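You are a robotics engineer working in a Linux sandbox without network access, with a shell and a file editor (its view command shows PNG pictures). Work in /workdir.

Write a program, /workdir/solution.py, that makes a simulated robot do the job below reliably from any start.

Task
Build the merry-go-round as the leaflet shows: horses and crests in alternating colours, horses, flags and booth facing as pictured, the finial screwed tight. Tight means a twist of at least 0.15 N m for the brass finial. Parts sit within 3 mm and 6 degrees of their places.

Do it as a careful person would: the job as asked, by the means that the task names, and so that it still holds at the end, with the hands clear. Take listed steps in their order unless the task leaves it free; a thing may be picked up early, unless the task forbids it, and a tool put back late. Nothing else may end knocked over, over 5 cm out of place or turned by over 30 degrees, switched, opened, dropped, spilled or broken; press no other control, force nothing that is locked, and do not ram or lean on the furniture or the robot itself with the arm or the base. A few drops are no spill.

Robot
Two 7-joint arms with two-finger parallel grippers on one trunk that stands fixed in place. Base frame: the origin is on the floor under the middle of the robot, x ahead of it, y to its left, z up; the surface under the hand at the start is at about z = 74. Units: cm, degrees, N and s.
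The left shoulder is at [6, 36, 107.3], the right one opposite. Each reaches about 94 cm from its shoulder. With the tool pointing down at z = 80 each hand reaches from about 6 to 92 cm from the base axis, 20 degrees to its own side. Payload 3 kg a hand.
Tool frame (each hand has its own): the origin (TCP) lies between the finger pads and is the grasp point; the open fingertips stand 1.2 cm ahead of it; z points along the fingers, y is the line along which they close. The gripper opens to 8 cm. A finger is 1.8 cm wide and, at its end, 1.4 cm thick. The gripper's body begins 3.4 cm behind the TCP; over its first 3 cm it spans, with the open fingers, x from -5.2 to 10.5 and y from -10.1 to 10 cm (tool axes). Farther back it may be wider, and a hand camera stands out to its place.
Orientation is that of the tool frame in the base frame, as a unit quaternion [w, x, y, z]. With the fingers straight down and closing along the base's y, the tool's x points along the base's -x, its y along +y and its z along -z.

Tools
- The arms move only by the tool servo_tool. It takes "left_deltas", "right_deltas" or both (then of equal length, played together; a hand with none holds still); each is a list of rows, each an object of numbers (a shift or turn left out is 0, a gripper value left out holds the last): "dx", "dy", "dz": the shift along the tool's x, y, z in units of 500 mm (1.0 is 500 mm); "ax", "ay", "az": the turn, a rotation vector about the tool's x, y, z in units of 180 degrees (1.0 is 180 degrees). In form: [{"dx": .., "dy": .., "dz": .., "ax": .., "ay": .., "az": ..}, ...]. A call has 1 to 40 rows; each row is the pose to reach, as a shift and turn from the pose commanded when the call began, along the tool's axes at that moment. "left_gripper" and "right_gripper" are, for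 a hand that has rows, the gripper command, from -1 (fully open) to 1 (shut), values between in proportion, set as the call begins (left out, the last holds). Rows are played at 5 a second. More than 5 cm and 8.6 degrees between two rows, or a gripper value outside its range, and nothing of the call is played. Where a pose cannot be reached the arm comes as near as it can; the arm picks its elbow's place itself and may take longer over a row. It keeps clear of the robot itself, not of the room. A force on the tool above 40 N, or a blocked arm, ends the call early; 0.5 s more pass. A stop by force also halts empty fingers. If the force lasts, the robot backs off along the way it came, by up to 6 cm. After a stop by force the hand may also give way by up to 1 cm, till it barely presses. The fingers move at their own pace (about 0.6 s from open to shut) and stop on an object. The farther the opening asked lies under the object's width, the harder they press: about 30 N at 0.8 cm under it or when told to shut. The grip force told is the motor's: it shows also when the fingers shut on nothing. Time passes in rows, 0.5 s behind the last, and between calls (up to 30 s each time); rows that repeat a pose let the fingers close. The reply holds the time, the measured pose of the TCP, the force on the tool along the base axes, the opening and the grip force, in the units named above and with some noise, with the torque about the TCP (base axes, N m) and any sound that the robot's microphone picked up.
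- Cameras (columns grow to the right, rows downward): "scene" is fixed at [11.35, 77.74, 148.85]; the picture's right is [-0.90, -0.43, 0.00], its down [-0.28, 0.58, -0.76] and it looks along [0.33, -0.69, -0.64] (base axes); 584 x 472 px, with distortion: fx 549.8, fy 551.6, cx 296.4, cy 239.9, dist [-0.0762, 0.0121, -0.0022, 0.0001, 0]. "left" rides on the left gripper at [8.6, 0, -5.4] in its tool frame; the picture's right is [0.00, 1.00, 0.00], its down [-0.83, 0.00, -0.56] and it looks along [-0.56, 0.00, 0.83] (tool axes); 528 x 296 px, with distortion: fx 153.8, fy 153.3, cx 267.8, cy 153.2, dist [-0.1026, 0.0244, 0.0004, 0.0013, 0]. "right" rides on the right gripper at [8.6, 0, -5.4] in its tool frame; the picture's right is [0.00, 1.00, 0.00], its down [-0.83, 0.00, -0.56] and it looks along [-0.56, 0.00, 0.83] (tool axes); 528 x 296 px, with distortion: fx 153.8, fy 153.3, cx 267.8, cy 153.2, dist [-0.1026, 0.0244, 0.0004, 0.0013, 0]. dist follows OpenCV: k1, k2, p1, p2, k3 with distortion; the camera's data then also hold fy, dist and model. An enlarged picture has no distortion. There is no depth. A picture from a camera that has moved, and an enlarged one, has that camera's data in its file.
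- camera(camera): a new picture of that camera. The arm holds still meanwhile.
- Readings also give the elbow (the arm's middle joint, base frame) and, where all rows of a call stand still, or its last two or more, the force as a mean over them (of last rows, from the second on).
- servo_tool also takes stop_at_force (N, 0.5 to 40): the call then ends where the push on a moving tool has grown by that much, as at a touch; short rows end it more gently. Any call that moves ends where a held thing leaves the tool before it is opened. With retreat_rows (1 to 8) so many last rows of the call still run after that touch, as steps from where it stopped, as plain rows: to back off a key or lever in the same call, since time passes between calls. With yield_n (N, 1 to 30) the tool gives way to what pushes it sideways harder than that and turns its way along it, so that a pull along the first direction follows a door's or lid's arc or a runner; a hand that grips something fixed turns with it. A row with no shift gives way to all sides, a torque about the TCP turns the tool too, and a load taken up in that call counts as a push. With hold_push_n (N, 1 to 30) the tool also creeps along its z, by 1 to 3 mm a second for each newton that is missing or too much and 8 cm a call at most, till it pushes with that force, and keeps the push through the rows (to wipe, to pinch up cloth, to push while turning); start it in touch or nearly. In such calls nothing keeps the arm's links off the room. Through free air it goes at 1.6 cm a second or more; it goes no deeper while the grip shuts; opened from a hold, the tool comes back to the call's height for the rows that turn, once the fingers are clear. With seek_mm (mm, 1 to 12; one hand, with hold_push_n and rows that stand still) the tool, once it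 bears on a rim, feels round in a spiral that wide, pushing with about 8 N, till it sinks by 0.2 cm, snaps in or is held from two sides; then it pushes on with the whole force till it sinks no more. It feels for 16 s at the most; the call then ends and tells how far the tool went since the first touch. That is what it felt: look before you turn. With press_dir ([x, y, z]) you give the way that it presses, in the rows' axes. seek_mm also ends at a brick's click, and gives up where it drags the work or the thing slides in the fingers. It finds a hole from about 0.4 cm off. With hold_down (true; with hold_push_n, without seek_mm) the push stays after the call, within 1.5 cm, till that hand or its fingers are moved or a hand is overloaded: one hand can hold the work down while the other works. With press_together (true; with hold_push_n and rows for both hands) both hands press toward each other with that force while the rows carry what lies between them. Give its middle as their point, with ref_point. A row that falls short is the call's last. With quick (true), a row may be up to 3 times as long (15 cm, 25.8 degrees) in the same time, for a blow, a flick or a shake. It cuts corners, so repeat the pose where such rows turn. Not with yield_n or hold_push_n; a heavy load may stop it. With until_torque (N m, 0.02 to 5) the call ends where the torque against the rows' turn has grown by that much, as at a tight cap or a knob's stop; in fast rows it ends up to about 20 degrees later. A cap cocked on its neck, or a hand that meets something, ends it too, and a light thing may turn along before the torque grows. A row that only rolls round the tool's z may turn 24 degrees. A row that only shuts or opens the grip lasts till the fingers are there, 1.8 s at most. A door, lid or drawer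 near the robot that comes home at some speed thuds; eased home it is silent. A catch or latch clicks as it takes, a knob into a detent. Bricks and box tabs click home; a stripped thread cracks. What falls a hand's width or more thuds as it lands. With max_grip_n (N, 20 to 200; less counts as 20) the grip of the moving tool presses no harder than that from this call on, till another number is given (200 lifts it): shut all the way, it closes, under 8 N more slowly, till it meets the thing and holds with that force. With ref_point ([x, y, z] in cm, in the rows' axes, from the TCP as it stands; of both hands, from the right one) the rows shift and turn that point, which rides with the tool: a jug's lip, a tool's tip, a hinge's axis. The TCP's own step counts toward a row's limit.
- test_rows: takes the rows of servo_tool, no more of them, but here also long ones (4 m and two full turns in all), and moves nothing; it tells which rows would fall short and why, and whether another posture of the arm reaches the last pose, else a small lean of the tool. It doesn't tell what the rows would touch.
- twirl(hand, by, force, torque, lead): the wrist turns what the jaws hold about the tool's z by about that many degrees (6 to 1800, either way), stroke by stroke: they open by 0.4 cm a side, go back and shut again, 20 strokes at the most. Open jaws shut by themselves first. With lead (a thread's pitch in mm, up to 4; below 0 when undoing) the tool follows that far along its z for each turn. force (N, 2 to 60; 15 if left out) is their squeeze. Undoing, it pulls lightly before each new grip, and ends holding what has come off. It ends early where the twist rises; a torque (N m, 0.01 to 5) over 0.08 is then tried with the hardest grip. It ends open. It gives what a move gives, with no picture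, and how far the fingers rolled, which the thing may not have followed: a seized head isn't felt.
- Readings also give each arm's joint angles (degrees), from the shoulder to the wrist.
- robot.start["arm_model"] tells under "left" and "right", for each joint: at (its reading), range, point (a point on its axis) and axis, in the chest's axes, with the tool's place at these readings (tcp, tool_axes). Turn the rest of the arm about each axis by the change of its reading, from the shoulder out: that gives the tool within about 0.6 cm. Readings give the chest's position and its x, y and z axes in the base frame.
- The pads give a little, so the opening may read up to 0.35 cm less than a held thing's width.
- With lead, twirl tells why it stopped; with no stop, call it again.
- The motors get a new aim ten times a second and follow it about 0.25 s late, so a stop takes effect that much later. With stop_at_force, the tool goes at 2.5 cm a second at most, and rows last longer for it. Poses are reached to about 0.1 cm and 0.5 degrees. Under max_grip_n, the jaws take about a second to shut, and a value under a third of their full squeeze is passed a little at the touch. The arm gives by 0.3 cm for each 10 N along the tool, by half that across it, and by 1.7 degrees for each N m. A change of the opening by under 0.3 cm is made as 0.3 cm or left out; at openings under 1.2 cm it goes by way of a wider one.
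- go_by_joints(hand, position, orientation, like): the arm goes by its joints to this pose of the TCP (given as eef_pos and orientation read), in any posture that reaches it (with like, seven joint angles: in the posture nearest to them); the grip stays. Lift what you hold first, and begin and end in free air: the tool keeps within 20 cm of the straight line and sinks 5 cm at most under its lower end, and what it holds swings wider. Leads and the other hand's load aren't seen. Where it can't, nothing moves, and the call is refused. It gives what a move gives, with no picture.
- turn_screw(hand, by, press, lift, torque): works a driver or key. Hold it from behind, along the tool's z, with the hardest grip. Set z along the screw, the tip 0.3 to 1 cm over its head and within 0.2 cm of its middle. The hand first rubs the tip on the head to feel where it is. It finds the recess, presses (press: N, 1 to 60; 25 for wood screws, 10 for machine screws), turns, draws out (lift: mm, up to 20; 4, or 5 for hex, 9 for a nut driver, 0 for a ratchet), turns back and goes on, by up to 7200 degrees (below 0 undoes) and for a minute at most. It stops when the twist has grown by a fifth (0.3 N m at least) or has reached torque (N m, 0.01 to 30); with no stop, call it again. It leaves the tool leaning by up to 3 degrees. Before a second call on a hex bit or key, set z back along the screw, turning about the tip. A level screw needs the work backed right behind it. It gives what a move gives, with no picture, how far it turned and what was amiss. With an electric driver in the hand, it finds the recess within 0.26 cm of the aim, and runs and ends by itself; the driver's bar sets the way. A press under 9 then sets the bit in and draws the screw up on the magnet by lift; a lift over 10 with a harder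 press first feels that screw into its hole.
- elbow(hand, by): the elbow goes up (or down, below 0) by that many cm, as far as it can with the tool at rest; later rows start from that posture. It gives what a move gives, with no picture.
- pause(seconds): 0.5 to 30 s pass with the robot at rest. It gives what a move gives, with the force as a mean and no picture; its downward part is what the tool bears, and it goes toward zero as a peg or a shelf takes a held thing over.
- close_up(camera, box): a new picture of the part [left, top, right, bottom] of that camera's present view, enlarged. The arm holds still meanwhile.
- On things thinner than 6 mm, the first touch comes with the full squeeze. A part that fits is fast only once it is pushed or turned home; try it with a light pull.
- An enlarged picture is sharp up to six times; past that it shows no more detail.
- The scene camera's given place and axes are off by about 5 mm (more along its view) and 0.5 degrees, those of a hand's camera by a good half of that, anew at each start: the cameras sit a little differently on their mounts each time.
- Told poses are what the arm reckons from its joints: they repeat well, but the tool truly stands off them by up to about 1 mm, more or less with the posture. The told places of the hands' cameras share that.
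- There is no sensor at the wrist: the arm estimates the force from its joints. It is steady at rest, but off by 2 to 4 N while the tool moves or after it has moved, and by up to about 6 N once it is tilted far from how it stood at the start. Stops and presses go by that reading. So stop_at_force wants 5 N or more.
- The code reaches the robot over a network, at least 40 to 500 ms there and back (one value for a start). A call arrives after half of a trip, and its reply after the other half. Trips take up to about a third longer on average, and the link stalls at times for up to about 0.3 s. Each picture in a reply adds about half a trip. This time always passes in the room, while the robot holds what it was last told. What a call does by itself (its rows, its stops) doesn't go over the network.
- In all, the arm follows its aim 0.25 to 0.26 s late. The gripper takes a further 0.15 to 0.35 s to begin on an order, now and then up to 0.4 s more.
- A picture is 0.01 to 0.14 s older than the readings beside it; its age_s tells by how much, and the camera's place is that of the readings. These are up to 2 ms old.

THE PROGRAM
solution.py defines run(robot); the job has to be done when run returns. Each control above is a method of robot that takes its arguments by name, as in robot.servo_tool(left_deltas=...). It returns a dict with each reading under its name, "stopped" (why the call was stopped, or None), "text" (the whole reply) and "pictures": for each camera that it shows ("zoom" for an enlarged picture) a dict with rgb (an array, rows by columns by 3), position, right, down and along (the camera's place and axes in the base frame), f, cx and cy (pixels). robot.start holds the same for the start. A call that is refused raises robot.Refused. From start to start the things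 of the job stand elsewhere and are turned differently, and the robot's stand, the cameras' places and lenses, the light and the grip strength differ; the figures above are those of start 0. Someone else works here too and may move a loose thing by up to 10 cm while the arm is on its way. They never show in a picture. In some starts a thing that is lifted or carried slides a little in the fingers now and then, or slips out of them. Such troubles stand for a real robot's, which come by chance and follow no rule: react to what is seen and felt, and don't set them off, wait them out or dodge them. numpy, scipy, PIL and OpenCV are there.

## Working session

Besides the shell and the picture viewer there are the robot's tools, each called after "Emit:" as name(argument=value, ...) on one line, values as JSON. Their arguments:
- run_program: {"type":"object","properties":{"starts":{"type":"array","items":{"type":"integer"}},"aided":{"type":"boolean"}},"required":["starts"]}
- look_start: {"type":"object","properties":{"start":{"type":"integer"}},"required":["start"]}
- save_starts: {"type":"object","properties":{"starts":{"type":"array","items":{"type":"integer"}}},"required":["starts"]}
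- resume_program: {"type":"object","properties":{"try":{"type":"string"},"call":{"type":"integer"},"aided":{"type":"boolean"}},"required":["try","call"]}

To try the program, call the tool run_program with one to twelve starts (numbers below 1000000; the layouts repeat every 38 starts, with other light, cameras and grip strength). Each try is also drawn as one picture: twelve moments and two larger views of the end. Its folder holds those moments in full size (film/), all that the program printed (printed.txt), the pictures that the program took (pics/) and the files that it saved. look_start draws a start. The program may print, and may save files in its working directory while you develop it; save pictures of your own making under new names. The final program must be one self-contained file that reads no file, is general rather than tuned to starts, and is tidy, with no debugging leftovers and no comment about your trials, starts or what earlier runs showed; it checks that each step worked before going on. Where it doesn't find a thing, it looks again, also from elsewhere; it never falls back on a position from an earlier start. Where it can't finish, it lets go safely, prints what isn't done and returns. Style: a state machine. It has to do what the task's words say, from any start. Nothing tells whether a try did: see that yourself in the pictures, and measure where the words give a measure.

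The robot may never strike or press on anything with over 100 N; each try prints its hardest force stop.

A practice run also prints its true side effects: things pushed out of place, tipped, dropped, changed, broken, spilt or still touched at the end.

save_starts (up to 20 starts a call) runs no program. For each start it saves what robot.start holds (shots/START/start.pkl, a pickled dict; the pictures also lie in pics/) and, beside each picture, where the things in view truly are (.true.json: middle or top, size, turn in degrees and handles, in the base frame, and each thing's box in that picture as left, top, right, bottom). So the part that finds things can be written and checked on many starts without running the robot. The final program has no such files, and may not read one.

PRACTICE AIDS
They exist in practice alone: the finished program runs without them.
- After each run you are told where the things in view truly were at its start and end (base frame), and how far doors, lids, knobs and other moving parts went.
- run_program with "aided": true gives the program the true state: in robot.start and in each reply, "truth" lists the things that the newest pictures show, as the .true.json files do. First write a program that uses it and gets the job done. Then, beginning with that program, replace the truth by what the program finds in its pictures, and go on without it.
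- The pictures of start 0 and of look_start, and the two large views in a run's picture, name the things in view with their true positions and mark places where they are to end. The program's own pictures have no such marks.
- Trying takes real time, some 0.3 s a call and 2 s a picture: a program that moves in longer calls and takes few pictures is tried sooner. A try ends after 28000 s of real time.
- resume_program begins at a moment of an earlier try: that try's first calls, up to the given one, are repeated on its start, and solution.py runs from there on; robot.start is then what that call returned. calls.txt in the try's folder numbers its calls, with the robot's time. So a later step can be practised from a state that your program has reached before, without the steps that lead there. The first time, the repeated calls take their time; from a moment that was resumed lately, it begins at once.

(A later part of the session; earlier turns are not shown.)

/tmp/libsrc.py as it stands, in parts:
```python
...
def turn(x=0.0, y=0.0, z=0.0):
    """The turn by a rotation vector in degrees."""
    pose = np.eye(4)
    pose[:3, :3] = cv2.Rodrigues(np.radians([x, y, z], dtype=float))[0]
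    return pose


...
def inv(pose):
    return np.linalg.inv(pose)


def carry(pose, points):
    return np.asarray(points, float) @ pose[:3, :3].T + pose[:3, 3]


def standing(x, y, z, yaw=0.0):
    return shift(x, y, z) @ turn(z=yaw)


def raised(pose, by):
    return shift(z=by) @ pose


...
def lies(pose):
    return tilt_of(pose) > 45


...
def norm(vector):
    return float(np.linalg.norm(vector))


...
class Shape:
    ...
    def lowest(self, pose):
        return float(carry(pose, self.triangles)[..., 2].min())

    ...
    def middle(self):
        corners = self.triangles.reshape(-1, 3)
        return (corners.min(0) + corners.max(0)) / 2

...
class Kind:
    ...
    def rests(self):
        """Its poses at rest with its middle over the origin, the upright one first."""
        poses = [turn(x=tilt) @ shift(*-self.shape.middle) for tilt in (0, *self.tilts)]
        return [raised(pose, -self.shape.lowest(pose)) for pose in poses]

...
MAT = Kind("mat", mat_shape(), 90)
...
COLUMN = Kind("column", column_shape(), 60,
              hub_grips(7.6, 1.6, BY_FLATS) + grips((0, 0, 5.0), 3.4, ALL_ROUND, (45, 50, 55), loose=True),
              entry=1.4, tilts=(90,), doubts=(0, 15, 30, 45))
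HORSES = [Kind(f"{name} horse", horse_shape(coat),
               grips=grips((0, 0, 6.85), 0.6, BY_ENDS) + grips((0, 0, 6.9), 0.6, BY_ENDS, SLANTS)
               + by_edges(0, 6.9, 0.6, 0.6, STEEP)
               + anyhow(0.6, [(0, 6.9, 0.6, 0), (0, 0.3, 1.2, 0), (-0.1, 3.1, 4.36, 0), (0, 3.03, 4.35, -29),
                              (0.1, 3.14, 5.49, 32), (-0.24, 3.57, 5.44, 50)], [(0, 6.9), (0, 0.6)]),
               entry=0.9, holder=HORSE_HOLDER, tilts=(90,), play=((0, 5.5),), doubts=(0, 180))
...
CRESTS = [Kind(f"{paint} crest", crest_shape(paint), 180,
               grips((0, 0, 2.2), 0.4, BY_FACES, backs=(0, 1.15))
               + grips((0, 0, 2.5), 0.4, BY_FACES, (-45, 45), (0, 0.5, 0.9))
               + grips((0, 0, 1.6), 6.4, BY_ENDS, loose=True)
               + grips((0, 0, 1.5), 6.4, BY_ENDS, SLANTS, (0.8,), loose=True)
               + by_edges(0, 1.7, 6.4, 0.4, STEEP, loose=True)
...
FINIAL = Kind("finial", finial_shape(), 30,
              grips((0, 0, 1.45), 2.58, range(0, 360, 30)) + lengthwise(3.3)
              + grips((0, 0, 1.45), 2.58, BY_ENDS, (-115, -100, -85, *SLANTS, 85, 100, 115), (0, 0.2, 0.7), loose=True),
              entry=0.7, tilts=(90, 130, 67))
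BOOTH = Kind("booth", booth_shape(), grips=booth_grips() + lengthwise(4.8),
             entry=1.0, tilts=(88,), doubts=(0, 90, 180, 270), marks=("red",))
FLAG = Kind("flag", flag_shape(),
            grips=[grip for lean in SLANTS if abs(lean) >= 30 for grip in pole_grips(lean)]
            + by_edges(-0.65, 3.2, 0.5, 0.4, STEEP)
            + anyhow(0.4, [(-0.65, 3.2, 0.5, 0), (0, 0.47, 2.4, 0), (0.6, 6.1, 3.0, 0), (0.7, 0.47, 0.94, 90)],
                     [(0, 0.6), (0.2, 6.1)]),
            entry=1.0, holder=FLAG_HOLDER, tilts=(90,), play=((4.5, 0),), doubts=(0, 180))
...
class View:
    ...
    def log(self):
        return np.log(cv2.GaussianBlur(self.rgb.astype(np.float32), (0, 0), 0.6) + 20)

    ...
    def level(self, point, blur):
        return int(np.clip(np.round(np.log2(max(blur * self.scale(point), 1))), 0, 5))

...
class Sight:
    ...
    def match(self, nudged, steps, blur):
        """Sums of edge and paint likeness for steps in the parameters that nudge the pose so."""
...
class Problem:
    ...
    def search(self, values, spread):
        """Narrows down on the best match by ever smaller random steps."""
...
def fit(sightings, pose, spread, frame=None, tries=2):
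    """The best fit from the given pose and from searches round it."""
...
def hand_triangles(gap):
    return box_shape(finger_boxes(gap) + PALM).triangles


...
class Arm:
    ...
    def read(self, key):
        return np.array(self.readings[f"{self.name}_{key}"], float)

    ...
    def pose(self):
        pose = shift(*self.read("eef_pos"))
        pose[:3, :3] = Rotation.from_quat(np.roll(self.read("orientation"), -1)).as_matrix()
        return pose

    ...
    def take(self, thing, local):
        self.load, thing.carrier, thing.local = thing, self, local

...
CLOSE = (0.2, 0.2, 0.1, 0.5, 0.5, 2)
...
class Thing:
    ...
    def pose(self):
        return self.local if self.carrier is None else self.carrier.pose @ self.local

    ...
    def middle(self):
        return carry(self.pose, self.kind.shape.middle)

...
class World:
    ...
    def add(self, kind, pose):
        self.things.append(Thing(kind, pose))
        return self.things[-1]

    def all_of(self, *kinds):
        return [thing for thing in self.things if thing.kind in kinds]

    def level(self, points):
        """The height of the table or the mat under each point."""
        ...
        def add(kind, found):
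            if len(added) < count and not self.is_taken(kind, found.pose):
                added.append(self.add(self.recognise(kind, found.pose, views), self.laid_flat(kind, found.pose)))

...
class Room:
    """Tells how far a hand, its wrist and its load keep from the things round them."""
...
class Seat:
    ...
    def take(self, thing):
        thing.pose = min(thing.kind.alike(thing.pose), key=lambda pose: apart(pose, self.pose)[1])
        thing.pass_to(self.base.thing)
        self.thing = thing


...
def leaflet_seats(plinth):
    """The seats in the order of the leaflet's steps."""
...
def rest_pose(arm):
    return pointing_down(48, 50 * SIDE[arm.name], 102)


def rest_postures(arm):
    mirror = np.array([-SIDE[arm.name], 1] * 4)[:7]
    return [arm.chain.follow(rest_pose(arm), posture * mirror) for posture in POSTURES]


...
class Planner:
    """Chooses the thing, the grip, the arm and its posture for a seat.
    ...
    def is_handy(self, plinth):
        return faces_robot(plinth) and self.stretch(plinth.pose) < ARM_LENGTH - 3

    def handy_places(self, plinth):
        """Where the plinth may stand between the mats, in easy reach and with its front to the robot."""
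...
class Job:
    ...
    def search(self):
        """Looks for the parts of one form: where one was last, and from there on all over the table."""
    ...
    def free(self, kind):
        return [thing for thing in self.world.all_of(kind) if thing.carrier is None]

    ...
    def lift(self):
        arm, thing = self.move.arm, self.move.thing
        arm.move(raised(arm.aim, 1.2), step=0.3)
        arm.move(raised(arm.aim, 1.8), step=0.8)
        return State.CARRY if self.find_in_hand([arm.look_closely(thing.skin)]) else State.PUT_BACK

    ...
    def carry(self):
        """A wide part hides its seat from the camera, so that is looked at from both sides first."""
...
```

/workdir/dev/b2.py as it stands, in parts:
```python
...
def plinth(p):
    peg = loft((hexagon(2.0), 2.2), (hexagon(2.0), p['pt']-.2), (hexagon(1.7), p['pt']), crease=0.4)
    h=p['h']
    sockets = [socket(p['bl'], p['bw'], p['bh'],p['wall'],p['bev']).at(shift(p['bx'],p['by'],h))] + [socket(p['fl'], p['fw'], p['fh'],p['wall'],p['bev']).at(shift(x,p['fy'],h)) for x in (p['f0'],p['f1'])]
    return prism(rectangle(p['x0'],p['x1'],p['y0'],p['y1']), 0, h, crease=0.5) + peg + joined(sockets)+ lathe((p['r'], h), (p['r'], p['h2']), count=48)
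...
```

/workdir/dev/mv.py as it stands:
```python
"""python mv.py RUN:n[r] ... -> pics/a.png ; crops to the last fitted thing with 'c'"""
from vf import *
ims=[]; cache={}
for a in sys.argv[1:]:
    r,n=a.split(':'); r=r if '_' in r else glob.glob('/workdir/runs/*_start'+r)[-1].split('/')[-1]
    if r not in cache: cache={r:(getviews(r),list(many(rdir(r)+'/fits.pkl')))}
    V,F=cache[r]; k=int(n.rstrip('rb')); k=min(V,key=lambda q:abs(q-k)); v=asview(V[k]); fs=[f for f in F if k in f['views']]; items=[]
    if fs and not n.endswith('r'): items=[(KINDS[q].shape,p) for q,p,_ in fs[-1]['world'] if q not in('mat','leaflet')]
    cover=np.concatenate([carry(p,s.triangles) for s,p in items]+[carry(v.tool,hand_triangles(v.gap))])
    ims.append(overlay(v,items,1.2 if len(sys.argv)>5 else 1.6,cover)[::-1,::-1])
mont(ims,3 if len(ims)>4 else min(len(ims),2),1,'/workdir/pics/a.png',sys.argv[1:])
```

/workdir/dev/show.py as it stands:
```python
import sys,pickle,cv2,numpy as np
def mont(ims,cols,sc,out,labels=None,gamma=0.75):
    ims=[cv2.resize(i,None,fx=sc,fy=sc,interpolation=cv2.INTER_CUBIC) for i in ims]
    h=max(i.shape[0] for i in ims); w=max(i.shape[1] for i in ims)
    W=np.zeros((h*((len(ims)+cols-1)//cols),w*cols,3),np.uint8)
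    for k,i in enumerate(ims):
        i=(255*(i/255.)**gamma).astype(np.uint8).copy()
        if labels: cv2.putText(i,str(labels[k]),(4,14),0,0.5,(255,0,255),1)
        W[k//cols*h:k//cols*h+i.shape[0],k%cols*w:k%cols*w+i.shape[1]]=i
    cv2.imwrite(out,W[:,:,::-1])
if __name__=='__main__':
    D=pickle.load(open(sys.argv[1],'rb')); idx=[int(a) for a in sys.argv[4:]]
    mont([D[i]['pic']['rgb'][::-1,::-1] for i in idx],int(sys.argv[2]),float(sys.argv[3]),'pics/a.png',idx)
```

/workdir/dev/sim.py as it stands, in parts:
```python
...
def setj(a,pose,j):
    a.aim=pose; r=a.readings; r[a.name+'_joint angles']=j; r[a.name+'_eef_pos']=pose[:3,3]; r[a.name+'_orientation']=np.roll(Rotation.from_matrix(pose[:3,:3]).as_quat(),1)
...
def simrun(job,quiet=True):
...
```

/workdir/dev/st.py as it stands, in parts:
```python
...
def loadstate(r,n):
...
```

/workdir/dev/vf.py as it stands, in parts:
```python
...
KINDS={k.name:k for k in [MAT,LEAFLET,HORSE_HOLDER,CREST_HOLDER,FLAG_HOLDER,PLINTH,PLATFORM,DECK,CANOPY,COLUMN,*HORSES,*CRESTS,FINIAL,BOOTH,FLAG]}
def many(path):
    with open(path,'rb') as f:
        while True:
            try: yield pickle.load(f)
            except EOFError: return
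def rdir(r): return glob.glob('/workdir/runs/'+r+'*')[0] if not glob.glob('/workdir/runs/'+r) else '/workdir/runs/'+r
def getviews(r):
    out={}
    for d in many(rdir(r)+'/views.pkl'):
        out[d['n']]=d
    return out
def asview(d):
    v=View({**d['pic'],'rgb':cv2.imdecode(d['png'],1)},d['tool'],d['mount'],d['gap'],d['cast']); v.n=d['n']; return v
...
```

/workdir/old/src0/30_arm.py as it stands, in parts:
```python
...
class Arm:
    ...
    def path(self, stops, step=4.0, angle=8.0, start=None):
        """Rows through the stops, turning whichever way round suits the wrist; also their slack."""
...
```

View /workdir/runs/042_start194/film.png

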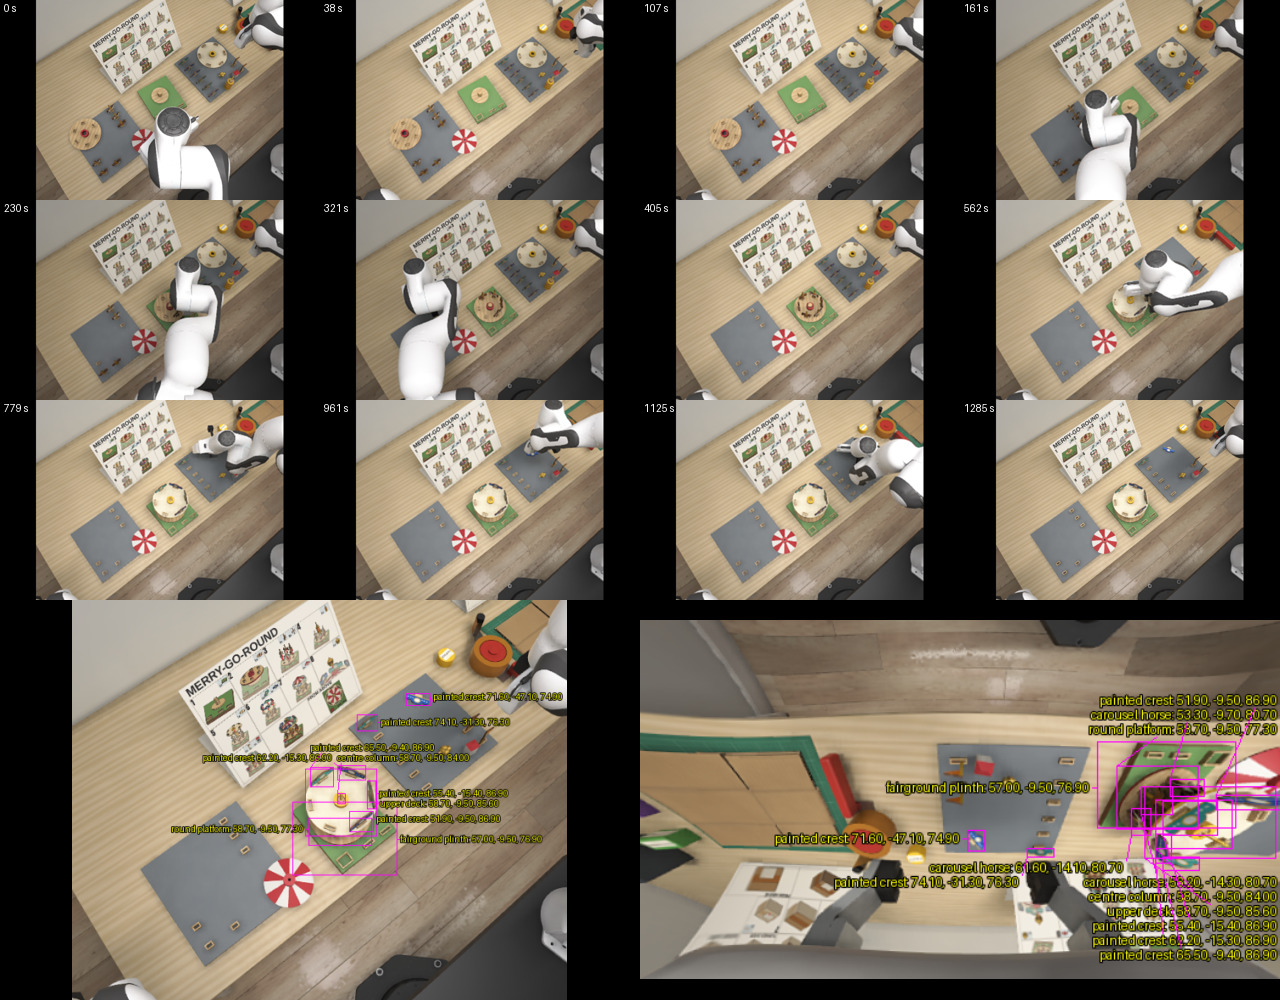

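View /workdir/runs/042_start190/film.png

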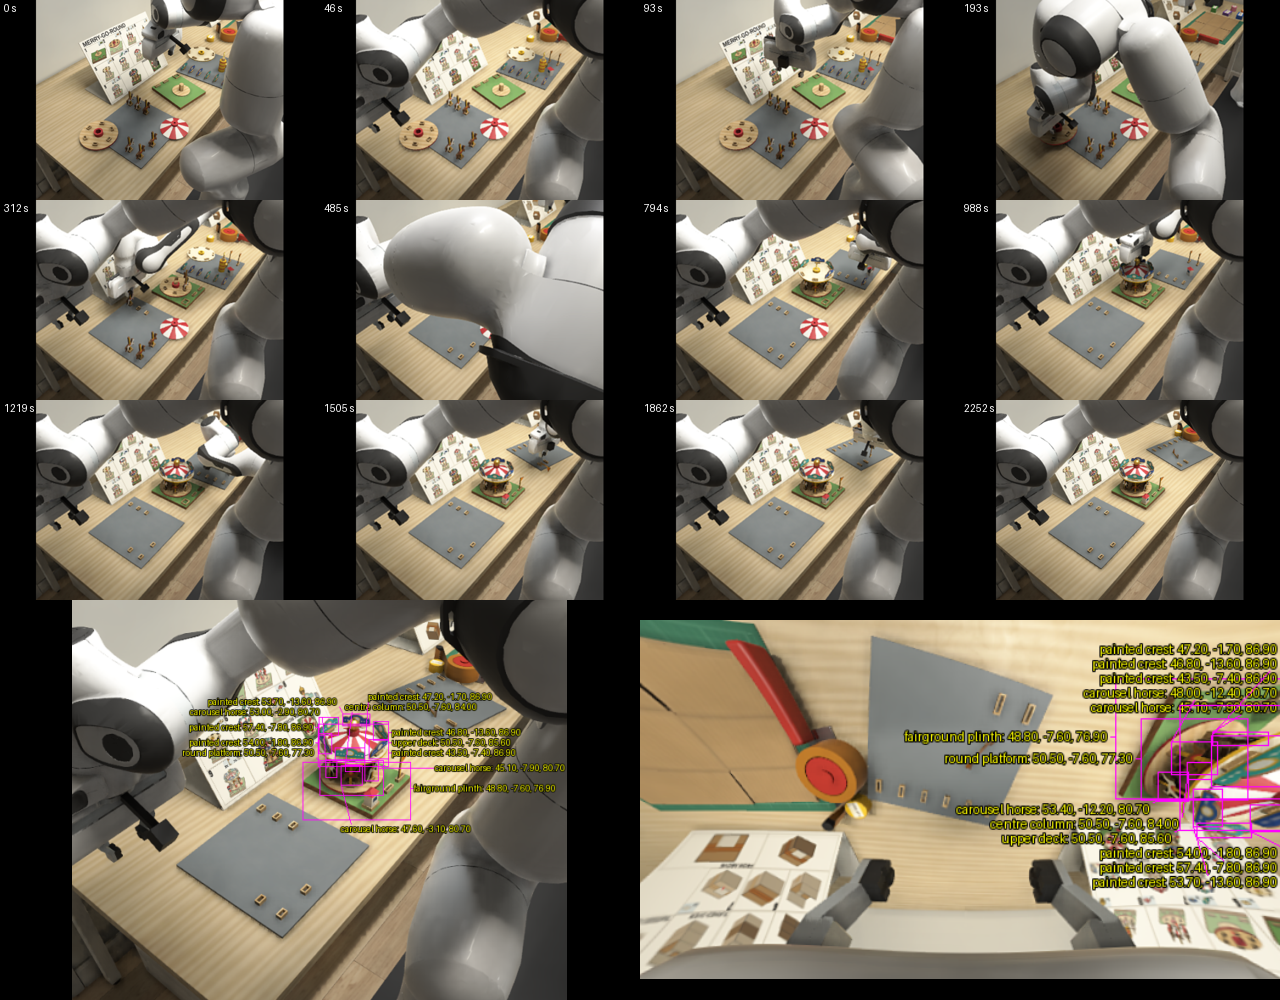

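```bash
cd /workdir && grep -E '^APPROACH.*flag' runs/042_start190/log.txt | cut -c1-130; cat dev/sim.py; cat dev/t3.py
```

```text
APPROACH call 611 real 1426 flag right REST at [ 40.5  -46.39  78.14] yaws 93 -87 leans 30 30 cost 7.73 [ -7.25 -14.56 -11.04 142.
APPROACH call 655 real 1549 flag right seat at [ 41.45 -44.24  78.25] yaws -106 0 leans 40 40 cost 3.38 [-93.82 -43.9   69.28 139.
APPROACH call 682 real 1610 flag right REST at [ 39.53 -38.43  75.48] yaws -16 -46 leans 2 2 cost 5.44 [ -7.25 -14.56 -11.04 142.4
APPROACH call 693 real 1628 flag right REST at [ 39.57 -38.41  75.47] yaws 164 134 leans 2 2 cost 5.86 None
APPROACH call 702 real 1645 flag right REST at [ 39.49 -38.45  75.45] yaws -17 -17 leans 2 2 cost 5.99 None
APPROACH call 722 real 1686 flag right REST at [ 55.17 -40.64  76.35] yaws -17 92 leans 29 60 cost 9.63 [ 66.01 -63.58 -71.67 137.
APPROACH call 751 real 1764 flag right REST at [ 55.46 -40.9   76.11] yaws 161 93 leans 27 60 cost 10.23 [ -7.25 -14.56 -11.04 142
APPROACH call 774 real 1817 flag right REST at [ 55.3  -40.88  76.11] yaws -18 -78 leans 3 3 cost 4.18 [ -7.25 -14.56 -11.04 142.4
APPROACH call 796 real 1853 flag right REST at [ 55.39 -43.74  76.27] yaws -78 93 leans 27 60 cost 9.92 [-93.82 -43.9   69.28 139.
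APPROACH call 805 real 1885 flag right REST at [ 55.39 -43.6   75.97] yaws -78 93 leans 21 60 cost 9.72 None
APPROACH call 832 real 1948 flag right REST at [ 55.43 -43.62  75.88] yaws 102 -87 leans 51 30 cost 10.23 None
APPROACH call 860 real 2015 flag right REST at [ 55.33 -43.56  75.87] yaws 101 93 leans 21 60 cost 10.14 [ -7.25 -14.56 -11.04 142
APPROACH call 883 real 2059 flag right REST at [ 55.27 -43.61  75.83] yaws -79 -19 leans 9 9 cost 3.51 None
APPROACH call 903 real 2095 flag right REST at [ 55.11 -40.58  76.06] yaws 162 93 leans 52 30 cost 11.13 None
"""dry run with the real router: python sim.py RUN[:call] ..."""
from st import *
import os,lib
class Ref(Exception): pass
def setj(a,pose,j):
    a.aim=pose; r=a.readings; r[a.name+'_joint angles']=j; r[a.name+'_eef_pos']=pose[:3,3]; r[a.name+'_orientation']=np.roll(Rotation.from_matrix(pose[:3,:3]).as_quat(),1)
def play(a,poses,gap=None,**o):
    js=a.chain.trace(poses,a.joints)
    if gap is not None: a.readings[a.name+'_finger_gap']=gap
    if js is None: FLAGS.append('IK'); return 'fell short'
    setj(a,poses[-1],js[-1])
def act(a,c,**k): setj(a,rest_pose(a),np.array(k['like']))
Arm.play=play; Arm.act=act; Arm.can_follow=lambda a,p:True
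FLAGS=[]
def perform(job,m):
    a=m.arm; job.move=m; th=m.thing; th.pose=m.start
    if not job.hover(m.pick): return 'nohover'
    if a.move(m.pick,step=1): return 'nopick'
    a.readings[a.name+'_finger_gap']=m.grip.width; a.take(th,inv(m.grip.pose)); bad=None
    if a.move(raised(a.aim,3),step=1): bad='nolift'
    elif not job.get_to(a,job.over_seat(m.seat.entry+2.5)): bad='nocarry'
    elif a.move(job.over_seat(0),step=1): bad='noplace'
    a.load=None; th.pass_to(None)
    if bad: th.pose=m.start; setj(a,rest_pose(a),rest_postures(a)[0]); return bad
    a.readings[a.name+'_finger_gap']=m.ajar
    if a.move(drawn_back(a.aim,HOVER),step=1): FLAGS.append('noback')
def simrun(job,quiet=True):
    W=job.world; out=[]; job.is_tight=True; job.failed=[]; job.robot=type('R',(),dict(Refused=Ref))
    for s in job.seats: s.attempts=0; s.__dict__.setdefault('pinches',0)
    for n in range(80):
        seat=job.next_seat()
        if seat is None: break
        if not job.free(seat.kind): W.add(seat.kind,seat.pose); out.append('unseen '+seat.kind.name); continue
        t=time.time(); seat.attempts+=1; m=next(filter(None,job.moves_for(seat)),None); text=show(m,t); FLAGS.clear()
        if m:
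            for o in job.seats:
                if o.thing is m.thing: o.vacate()
        bad=m and perform(job,m)
        if not quiet or m is None or bad or FLAGS or (m.seat is not seat and m.thing.kind is not PLINTH) or m.cost>6 or time.time()-t>25:
            out.append(('' if m is None or m.seat is seat else 'SEAT ' if m.seat in job.seats else 'REST%d '%tilt_of(m.seat.pose))+(seat.kind.name+' ' if m is None else '')+text+(' !'+bad if bad else '')+''.join(' !'+f for f in FLAGS))
        if m is None: seat.attempts+=2; job.failed=[]
        if seat.attempts>9: job.free(seat.kind)[-1].pose=seat.pose; out.append('GIVEUP'); continue
        if bad: job.failed.append((m.arm,m.pick))
        elif m: m.thing.pose=m.seat.pose if m.seat.base or m.thing.kind is PLINTH else land(W,m.thing,m.seat.pose)
    return out
if __name__=='__main__':
  for arg in sys.argv[1:]:
    a,_,n=arg.partition(':')
    for d in sorted(glob.glob('/workdir/runs/'+a+('' if n else '*'))):
        r=d.split('/')[-1]; f=sorted(glob.glob(d+'/st/*_PLAN.pkl'))
        if not f: continue
        job=loadstate(r,int(n or os.path.basename(f[0])[:4]))
        for s,l in zip(job.seats[-3:],(BOOTH_SEAT,*FLAG_SEATS)): s.local=l
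        t=time.time(); p=job.plinth.thing.middle[:2].round(); out=simrun(job,not n)
        print(r[:3]+r[9:],p,'%.0fs'%(time.time()-t),'; '.join(out).replace('white ','').replace('brown ','').replace('blue ','').replace('teal ',''),flush=True)
"""push each big thing 10 cm in 8 directions; is there a move?"""
from sim import *
for r in sys.argv[1:]:
    n=int(os.path.basename(sorted(glob.glob(rdir(r)+'/st/*_PLAN.pkl'))[0])[:4]); out=[]
    for kind,idx in ((PLINTH,0),(PLATFORM,0),(COLUMN,7),(DECK,8),(CANOPY,15),(FINIAL,16),(BOOTH,17)):
        for d in ring(10,6):
            job=loadstate(r,n); W=job.world; job.robot=type('R',(),dict(Refused=Ref))
            for s,l in zip(job.seats[-3:],(BOOTH_SEAT,*FLAG_SEATS)): s.local=l
            th=W.all_of(kind)[0]; p=shift(*d)@th.pose; p[2,3]+=W.level(p[:3,3])-W.level(th.pose[:3,3]); th.pose=p
            if Room(W,[th]).tree.query(th.skin)[0].min()<0.3: continue
            if kind is not PLINTH:
                pl=job.plinth.thing; pl.pose=standing(min(pl.pose[0,3],68),pl.pose[1,3],pl.pose[2,3],-90)
            for s in job.seats[:idx]:
                f=job.free(s.kind)
                if f: f[0].pose=s.pose; s.take(f[0])
            seat=job.seats[idx]; seat.attempts=1; t=time.time()
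            m=next(filter(None,job.moves_for(seat)),None); bad=m and perform(job,m)
            if m is None or bad or m.cost>6.5: out.append('%s%s %s %s'%(kind.name,th.middle[:2].round(),show(m,t),bad or ''))
    print(r,'; '.join(out),flush=True)
```

```bash
cd /workdir/dev && python mv.py 190:742 190:766 190:823 190:851 190:875 190:751 && grep -E 'fit flag' ../runs/042_start190/log.txt | sed -n '14,60p' | cut -c1-125 | grep -A0 -E 'v\[(739|742|766|823|851|875)' 
```

```text
    fit flag        v[739] s0.08 e 0.65 p 0.00 n  155 d [-0.05 -0.01 -0.08  0.18  0.21  0.  ] lean 86.2  0.1s
    fit flag        v[739] s0.40 e 0.53 p 0.28 n  140 d [-0.39 -0.01 -0.21  0.33 -9.43 -0.12] lean 95.6  0.0s
    fit flag        v[742] s0.08 e 0.94 p 0.00 n   76 d [-0.04 -0.   -0.08 -0.01  0.18 -0.04] lean 0.2  0.1s
    fit flag holder v[742] s0.20 e 0.00 p 0.00 n    0 BAD d [0.   0.   0.02 0.   0.   0.  ]   0.0s
--
    fit flag        v[766] s0.08 e 0.90 p 0.05 n  125 d [ 0.01 -0.01  0.02  0.03 -0.03 -0.23] lean 0.2  0.1s
    fit flag holder v[766] s0.20 e 0.24 p 0.00 n   83 BAD d [ 0.03  0.13  0.07 -0.01 -0.01  0.46]   0.0s
--
    fit flag        v[823] s0.08 e 0.86 p 0.00 n   47 d [ 0.02 -0.    0.03 -0.1  -0.4   0.08] lean 0.3  0.1s
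    fit flag holder v[823] s0.20 e 0.61 p 0.00 n   19 BAD d [-0.03  0.05  0.08 -0.   -0.   -0.15]   0.0s
```

View /workdir/pics/a.png

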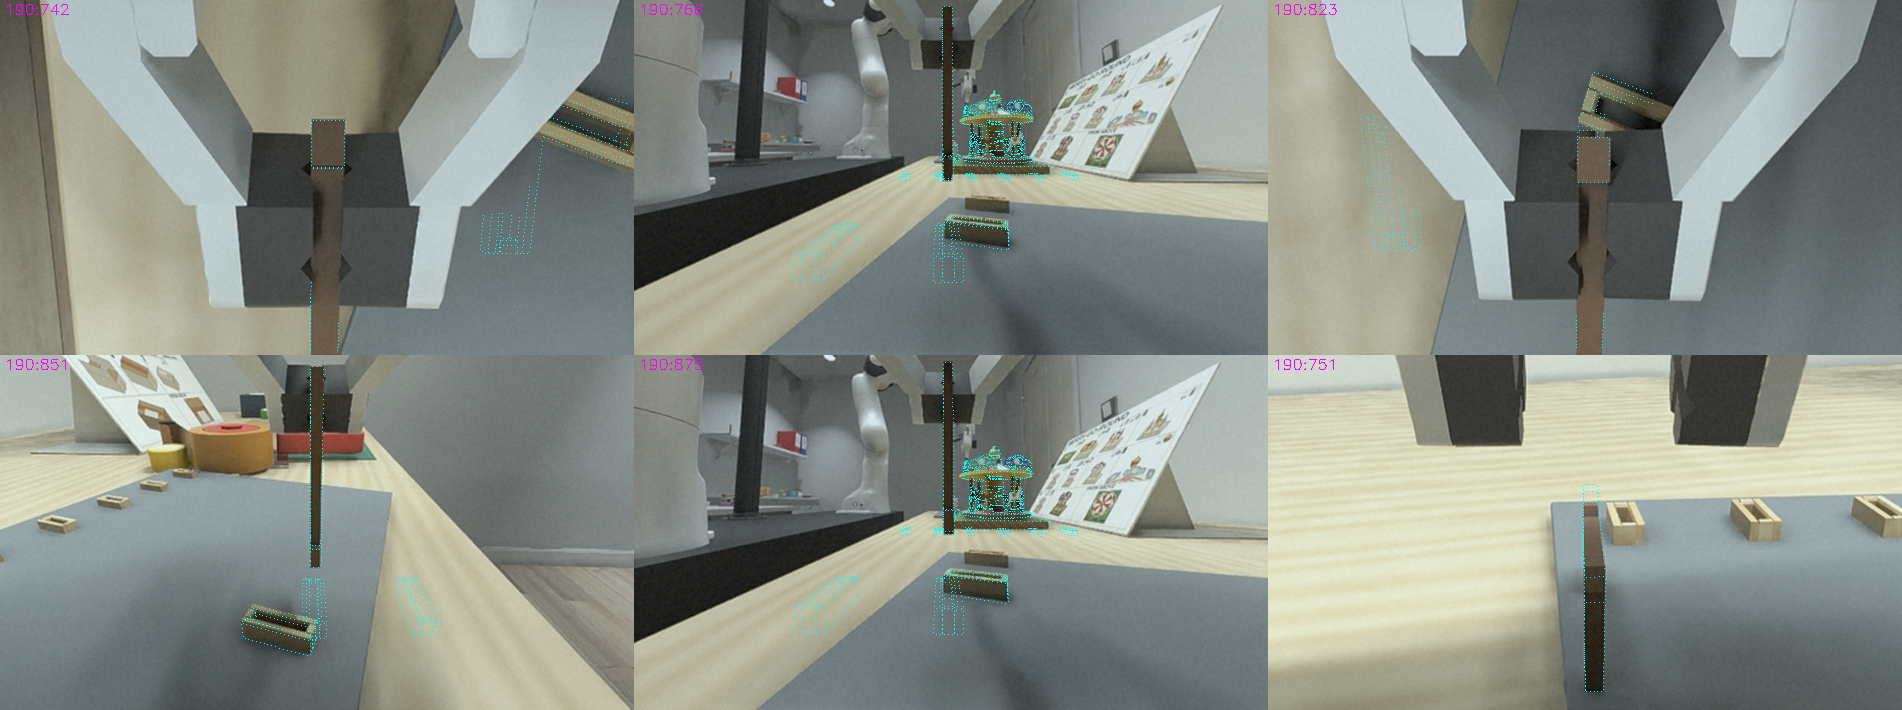

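```bash
cd /workdir && awk '/APPROACH call 611/,/SEARCH call/' runs/042_start190/log.txt | cut -c1-330 | head -40; sed -n 615,630p runs/042_start190/calls.txt | cut -c1-200
```

```text
APPROACH call 611 real 1426 flag right REST at [ 40.5  -46.39  78.14] yaws 93 -87 leans 30 30 cost 7.73 [ -7.25 -14.56 -11.04 142.47  -3.51  51.88 -15.76]
  #613 servo_tool r rows 24 t 1279 pos [ 47.93 -50.13 101.96] F [1.4 1.2 1.8] Tz 0.23 gap 3.55 gf 0.0 J [-66 -20  46 142  18  54 -32]  
  #614 go_by_joints r rows 0 t 1281 pos [ 47.99 -50.01 101.98] F [ 0.7 -1.9  0. ] Tz 0.20 gap 3.55 gf 0.1 J [ -7 -15 -11 143  -3  52 -16]  
  #616 servo_tool r rows 25 t 1288 pos [ 40.26 -42.98  86.24] F [ 1.4 -2.2 -0.2] Tz 0.06 gap 2.35 gf 0.0 J [ -3  -5  -2 162 -61  35 -43]  
    fit flag        v[617] s0.60 e 0.83 p 0.05 n  238 d [ 0.24  0.02  0.07 -0.31 -2.74 -0.93] lean 2.9  0.2s
GRASP call 617 real 1437
  #618 servo_tool r rows 15 t 1292 pos [ 40.53 -45.9   81.13] F [-0.5 -0.4  0.7] Tz 0.18 gap 2.35 gf 0.1 J [ -7   7  -5 157 -81  29 -26]  
    fit flag        v[619] s0.20 e 0.88 p 0.54 n  280 d [ 0.01 -0.    0.08  0.01 -0.17  0.31] lean 3.1  0.1s
  #620 servo_tool r rows 3 t 1296 pos [ 40.45 -45.89  81.12] F [-2.1 -1.8  2.5] Tz 0.15 gap 0.39 gf 19.0 J [ -7   7  -5 158 -81  29 -26]  
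LIFT call 620 real 1444
  #621 servo_tool r rows 7 t 1298 pos [ 40.53 -45.99  82.33] F [-0.3 -1.  -1.9] Tz 0.20 gap 0.39 gf 19.0 J [ -7   4  -5 159 -78  29 -29]  
  #622 servo_tool r rows 5 t 1300 pos [ 40.5  -45.9   84.07] F [-0.1 -0.6 -3.7] Tz 0.31 gap 0.39 gf 19.3 J [ -7   0  -5 160 -74  30 -34]  
    fit flag        v[623] s0.08 e 0.84 p 0.07 n  193 d [-0.   -0.01 -0.   -0.04  0.36 -0.56] lean 2.3  0.1s
CARRY call 623 real 1450
  #625 servo_tool r rows 24 t 1307 pos [ 40.49 -45.94  84.46] F [0.7 1.6 0.4] Tz 0.23 gap 0.1 gf 0.1 J [-14   7  -9 147  26  52  20] STOP stopped in row 24 (right hand): the held thing left the tool; the commanded pose is now the measured one right joints allow a turn about the tool's z of: [100.0, -230.0] stopped in row 24 (rig
RECOVER call 625 real 1458
  #626 servo_tool r rows 3 t 1309 pos [ 40.49 -45.92  84.44] F [0.9 1.1 0.8] Tz 0.26 gap 2.2 gf 0.1 J [-14   7  -9 147  26  52  20]  
SEARCH call 626 real 1459
615 1281.9 s test_rows
616 1287.8 s servo_tool
617 1288.1 s close_up
618 1292.4 s servo_tool
619 1292.8 s close_up
620 1295.9 s servo_tool
621 1298.2 s servo_tool
622 1300.1 s servo_tool
623 1300.5 s close_up
624 1301.3 s test_rows
625 1306.8 s servo_tool
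626 1308.7 s servo_tool
627 1309.2 s test_rows
628 1316.1 s servo_tool
629 1316.4 s close_up
630 1317.0 s camera
```

```bash
cd /workdir/dev && python mv.py 190:617 190:620 190:623 190:629 190:632 190:635 
```

```text
(no output)
```

View /workdir/pics/a.png

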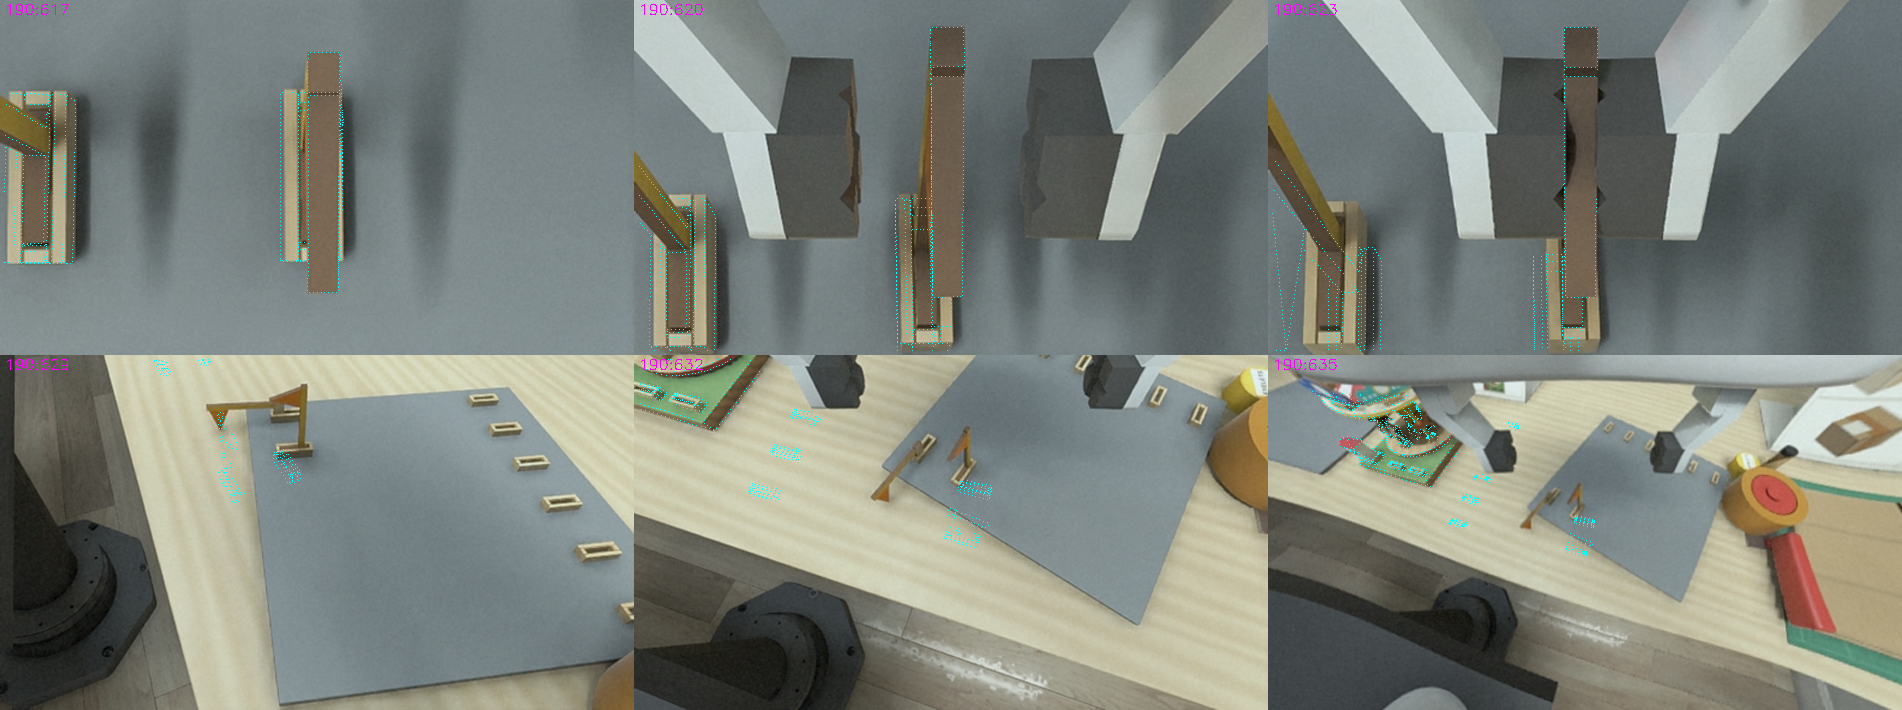

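```bash
cd /workdir/dev && cat > u3.py <<'E'
import glob,re,collections,numpy as np
L=collections.defaultdict(list); F=collections.defaultdict(list)
for d in sorted(glob.glob('/workdir/runs/0[34]*_start*')):
    try: lines=open(d+'/log.txt').read().split('\n')
    except: continue
    st=None; f0=None
    for i,l in enumerate(lines):
        m=re.match(r'([A-Z_]+) call',l)
        if m:
            st=m[1]
            if st=='APPROACH': kind=re.search(r'real \d+ (?:\w+ )??(horse|crest|flag|plinth|platform|column|deck|canopy|finial|booth)',l)[1]
            if st=='CARRY' and f0 is not None and f1 is not None: F[kind].append((f1-f0,d[14:]))
            if st!='LIFT': f0=f1=None
            else: f0=fz; f1=None
        m=re.search(r'F \[\s*(\S+)\s+(\S+)\s+(\S+?)\s*\]',l)
        if m:
            fz=float(m[3])
            if st=='LIFT': f1=fz
        m=re.search(r'fit .*?(horse|crest|flag) +v.*lean (\S+)',l)
        if m and st=='GRASP' and float(m[2])<20: L[m[1]].append(float(m[2]))
for k,v in L.items(): print(k,len(v),'lean pct 50/90/97/max',np.percentile(v,[50,90,97,100]).round(1))
for k,v in F.items():
    v.sort(); print(k,len(v),'dFz median %.1f'%np.median([a for a,_ in v]),[(round(a,1),b) for a,b in v[:3]])
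E
python u3.py
```

```text
horse 289 lean pct 50/90/97/max [0.2 0.4 0.5 1. ]
crest 292 lean pct 50/90/97/max [0.4 0.9 1.2 3.3]
flag 192 lean pct 50/90/97/max [0.4 0.8 2.8 3.3]
plinth 64 dFz median -6.1 [(-9.3, '042_start202'), (-9.1, '034_start88'), (-8.6, '041_start203')]
platform 76 dFz median -2.1 [(-4.9, '041_start222'), (-4.6, '042_start191'), (-4.5, '042_start226')]
horse 448 dFz median -1.4 [(-6.4, '030_start31'), (-5.2, '038_start172'), (-5.1, '034_start45')]
column 73 dFz median -1.9 [(-4.6, '031_start101'), (-4.0, '041_start224'), (-3.9, '031_start44')]
deck 72 dFz median -1.8 [(-5.2, '031_start44'), (-5.2, '031_start55'), (-4.6, '031_start69')]
crest 472 dFz median -1.4 [(-5.3, '042_start193'), (-5.2, '038_start157'), (-5.0, '042_start227')]
canopy 70 dFz median -1.5 [(-6.3, '034_start41'), (-4.3, '038_start174'), (-4.2, '038_start160')]
finial 142 dFz median -2.1 [(-6.0, '030_start26'), (-5.7, '034_start100'), (-5.7, '034_start45')]
booth 89 dFz median -1.2 [(-4.5, '034_start45'), (-4.4, '031_start69'), (-4.2, '031_start44')]
flag 148 dFz median -1.2 [(-6.2, '042_start190'), (-4.3, '042_start227'), (-3.5, '034_start45')]
```

```bash
cd /workdir/dev && cat vf.py | head -50 && cat > u4.py <<'E'
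from vf import *
import re
rows=[]
for r in sys.argv[1:]:
    V=getviews(r); F=list(many(rdir(r)+'/fits.pkl')); st=None; lift=set()
    for l in open(rdir(r)+'/log.txt'):
        m=re.match(r'([A-Z_]+) call',l)
        if m: st=m[1]
        m=re.search(r'fit .*?(horse|crest|flag) +v\[(\d+)\]',l)
        if m and st=='LIFT': lift.add(int(m[2]))
    for n in sorted(lift):
        f=[f for f in F if f['views']==[n]][0]; k=KINDS[f['kind']]; v=asview(V[n]); pose=f['pose']
        if pose is None or lies(pose): continue
        hs=[p for q,p,_ in f['world'] if q==k.holder.name and norm(p[:2,3]-pose[:2,3])<1]
        if not hs: continue
        cover=np.concatenate([carry(pose,k.shape.triangles),carry(v.tool,hand_triangles(v.gap))])
        a,b=(fit([(k.holder.shape,v,cover)],p,CLOSE) for p in (hs[0],pose))
        rows.append((round(b.edges-a.edges,2),r[9:],n,k.name[-5:],'stay %.2f n%.0f stuck %.2f n%.0f'%(a.edges,a.support,b.edges,b.support)))
rows.sort(reverse=True); print(len(rows))
for x in rows[:8]: print(x)
E
python u4.py 042_start190 042_start191 042_start192 042_start194 042_start227 041_start205 041_start221 041_start216
```

```text
"""view fits: python dev/vf.py RUN n1 n2 ... ; suffix r = raw, b = before pose"""
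import sys; sys.path.insert(0,'/workdir/dev')
from lib import *
KINDS={k.name:k for k in [MAT,LEAFLET,HORSE_HOLDER,CREST_HOLDER,FLAG_HOLDER,PLINTH,PLATFORM,DECK,CANOPY,COLUMN,*HORSES,*CRESTS,FINIAL,BOOTH,FLAG]}
def many(path):
    with open(path,'rb') as f:
        while True:
            try: yield pickle.load(f)
            except EOFError: return
def rdir(r): return glob.glob('/workdir/runs/'+r+'*')[0] if not glob.glob('/workdir/runs/'+r) else '/workdir/runs/'+r
def getviews(r):
    out={}
    for d in many(rdir(r)+'/views.pkl'):
        out[d['n']]=d
    return out
def asview(d):
    v=View({**d['pic'],'rgb':cv2.imdecode(d['png'],1)},d['tool'],d['mount'],d['gap'],d['cast']); v.n=d['n']; return v
if __name__=='__main__':
    V=getviews(sys.argv[1]); F=list(many(rdir(sys.argv[1])+'/fits.pkl')); ims=[]
    for a in sys.argv[2:]:
        n=int(a.rstrip('rb')); v=asview(V[n]); fs=[f for f in F if n in f['views']]; items=[]
        if fs and not a.endswith('r'):
            items=[(KINDS[k].shape,p) for k,p,_ in fs[-1]['world'] if k not in('mat','leaflet')]
        cover=np.concatenate([carry(p,s.triangles) for s,p in items]+[carry(v.tool,hand_triangles(v.gap))])
        ims.append(overlay(v,items,1.5,cover)[::-1,::-1])
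    mont(ims,2 if len(ims)>1 else 1,1,'/workdir/pics/a.png',sys.argv[2:])
112
(np.float64(0.71), '192', 717, 'flag', 'stay 0.00 n0 stuck 0.71 n93')
(np.float64(0.65), '191', 741, 'flag', 'stay 0.00 n0 stuck 0.65 n97')
(np.float64(0.57), '227', 897, 'flag', 'stay 0.00 n0 stuck 0.57 n96')
(np.float64(0.57), '190', 672, 'flag', 'stay 0.00 n0 stuck 0.57 n97')
(np.float64(0.56), '216', 649, 'flag', 'stay 0.00 n0 stuck 0.56 n97')
(np.float64(0.55), '227', 867, 'flag', 'stay 0.00 n0 stuck 0.55 n97')
(np.float64(0.55), '191', 717, 'flag', 'stay 0.00 n0 stuck 0.55 n95')
(np.float64(0.53), '192', 693, 'flag', 'stay 0.00 n0 stuck 0.53 n97')
```

```bash
cd /workdir/dev && cat lib.py | head -12; cat ed.py; cat > sw.py <<'E'
"""drop sweep: python sw.py KIND SEED RUN... ; the dropped part is the last of its kind"""
from sim import *
def scene(r,what,seed):
    n=int(os.path.basename(sorted(glob.glob(rdir(r)+'/st/*_PLAN.pkl'))[0])[:4]); job=loadstate(r,n); W=job.world
    rg=np.random.default_rng([seed,int(r.split('start')[1])]); job.robot=type('R',(),dict(Refused=Ref)); job.is_tight=True
    job.seats=leaflet_seats(job.plinth); pl=job.plinth.thing
    for a in job.arms.values(): setj(a,rest_pose(a),rest_postures(a)[0])
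    P=Planner(W,job.arms.values(),[],False)
    if not P.is_handy(pl):
        hp=P.handy_places(pl)
        if hp: pl.pose=min(hp,key=lambda s:s[1])[0].pose
    kinds={'crest':CRESTS,'horse':HORSES,'flag':[FLAG],'booth':[BOOTH],'finial':[FINIAL],'column':[COLUMN]}[what]; kind=kinds[rg.integers(len(kinds))]
    last=[s for s in job.seats if s.kind is kind][-1]
    for s in job.seats[:job.seats.index(last)]:
        f=job.free(s.kind); th=f[rg.integers(len(f))] if f else W.add(s.kind,s.pose); th.pose=s.pose; s.take(th)
    job.seats=job.seats[:job.seats.index(last)+1]
    f=job.free(kind); th=f[0] if f else W.add(kind,last.pose); room=Room(W,[th]); a,b=th.middle,last.pose[:3,3]
    edge=max(m.middle[0] for m in W.all_of(MAT))-19
    while True:
        p=a+rg.random()*(b-a)+rg.normal(size=3)*5; rests=kind.rests()[1:]
        pose=standing(*p[:2],W.level(p),rg.uniform(0,360))@rests[rg.integers(len(rests))]
        if kind.holder or kind is BOOTH: pose=pose@turn(z=rg.choice([0,180]))
        pose=raised(pose,float(W.level(p))-kind.shape.lowest(pose)); sk=carry(pose,kind.shape.skin)
        if room.tree.query(sk)[0].min()>0.35 and np.ptp(W.level(sk))==0 and p[0]>edge+2 and np.abs(carry(inv(pl.pose),p)[:2]-(0,-1.7)).max()>9: break
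    th.pose=pose
    return job,th
if __name__=='__main__':
  what,seed=sys.argv[1],int(sys.argv[2]); tot=[]
  for a in sys.argv[3:]:
    for d in sorted(glob.glob('/workdir/runs/'+a+'*')):
        r=d.split('/')[-1]; job,th=scene(r,what,seed); rel=(th.middle-job.plinth.thing.middle)[:2].round(); top=np.degrees(np.arctan2(*th.pose[1::-1,2])); t=time.time()
        out=simrun(job,False); code=''.join('G' if o=='GIVEUP' else 'N' if 'NONE' in o else '!' if ' !no' in o else 'L' if o.startswith('REST') and not o.startswith('REST0') else 'R' if o.startswith('REST') else 's' for o in out)
        tot.append(code)
        if len(code)>3 or 'N' in code: print(r[:3]+r[9:],'plinth',job.plinth.thing.middle[:2].round(),'rel',rel,'top %.0f'%top,code,'%.0fs'%(time.time()-t),flush=True)
  print(what,' '.join(tot))
E
(timeout 560 python sw.py crest 1 041 > /tmp/a.txt 2>&1 &) ; timeout 560 python sw.py crest 1 042 > /tmp/b.txt 2>&1; sleep 5; cat /tmp/a.txt /tmp/b.txt | cut -c1-200
```

```text
import glob,pickle,sys,json,time
src=''.join(open(f).read() for f in sorted(glob.glob('/workdir/src/*.py')))
open('/tmp/libsrc.py','w').write(src)
exec(compile(src,'/tmp/libsrc.py','exec'))
np.set_printoptions(precision=2,suppress=True,linewidth=200)
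sys.path.insert(0,'/workdir/dev')
from show import mont
NOM=shift(8.6,0,-5.4)@turn(y=-34.2)@turn(z=90)
def campose(c):
    T=np.eye(4); M=np.c_[c['right'],c['down'],c['along']]; u,_,v=np.linalg.svd(M); T[:3,:3]=u@v; T[:3,3]=c['position']; return T
def M7():
    p=pickle.load(open('/workdir/data/plinth_final.pkl','rb'))
def sub(f,a,b):
    f='/workdir/src/'+[x for x in __import__('os').listdir('/workdir/src') if x.startswith(str(f))][0]
    s=open(f).read(); assert s.count(a)==1,(s.count(a),a); open(f,'w').write(s.replace(a,b))
def between_(f,a,b,new):
    f='/workdir/src/'+[x for x in __import__('os').listdir('/workdir/src') if x.startswith(str(f))][0]
    s=open(f).read(); i=s.index(a); j=s.index(b,i+1); open(f,'w').write(s[:i]+new+s[j:])
041216 plinth [53.  3.] rel [  1. -35.] top -130 LLRs 6s
041217 plinth [57. 10.] rel [18. -1.] top 161 NLRs 7s
041218 plinth [51. 10.] rel [13. -2.] top 11 NNNNG 29s
crest LRs Rs LRs LLRs NLRs NNNNG LRs LRs RRs LRs Rs LRs
042190 plinth [49. -8.] rel [  0. -23.] top 62 LLLR!!s 73s
042193 plinth [55.  2.] rel [-11. -12.] top -62 NNNNG 17s
042194 plinth [57. -9.] rel [  8. -12.] top 120 LLLLLLLLLLG 41s
042196 plinth [58. -1.] rel [  8. -15.] top -73 LLLLLLLLLLG 12s
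042201 plinth [62. -2.] rel [  9. -13.] top -153 LLLLLLLLLLG 29s
042226 plinth [67.  4.] rel [-5. 12.] top -94 LLRs 12s
042227 plinth [60.  4.] rel [  4. -24.] top 133 LLLLLLLLLLG 20s
crest LLLR!!s Rs LRs NNNNG LLLLLLLLLLG LLLLLLLLLLG LRs LLLLLLLLLLG Rs !Rs LLRs LLLLLLLLLLG
```

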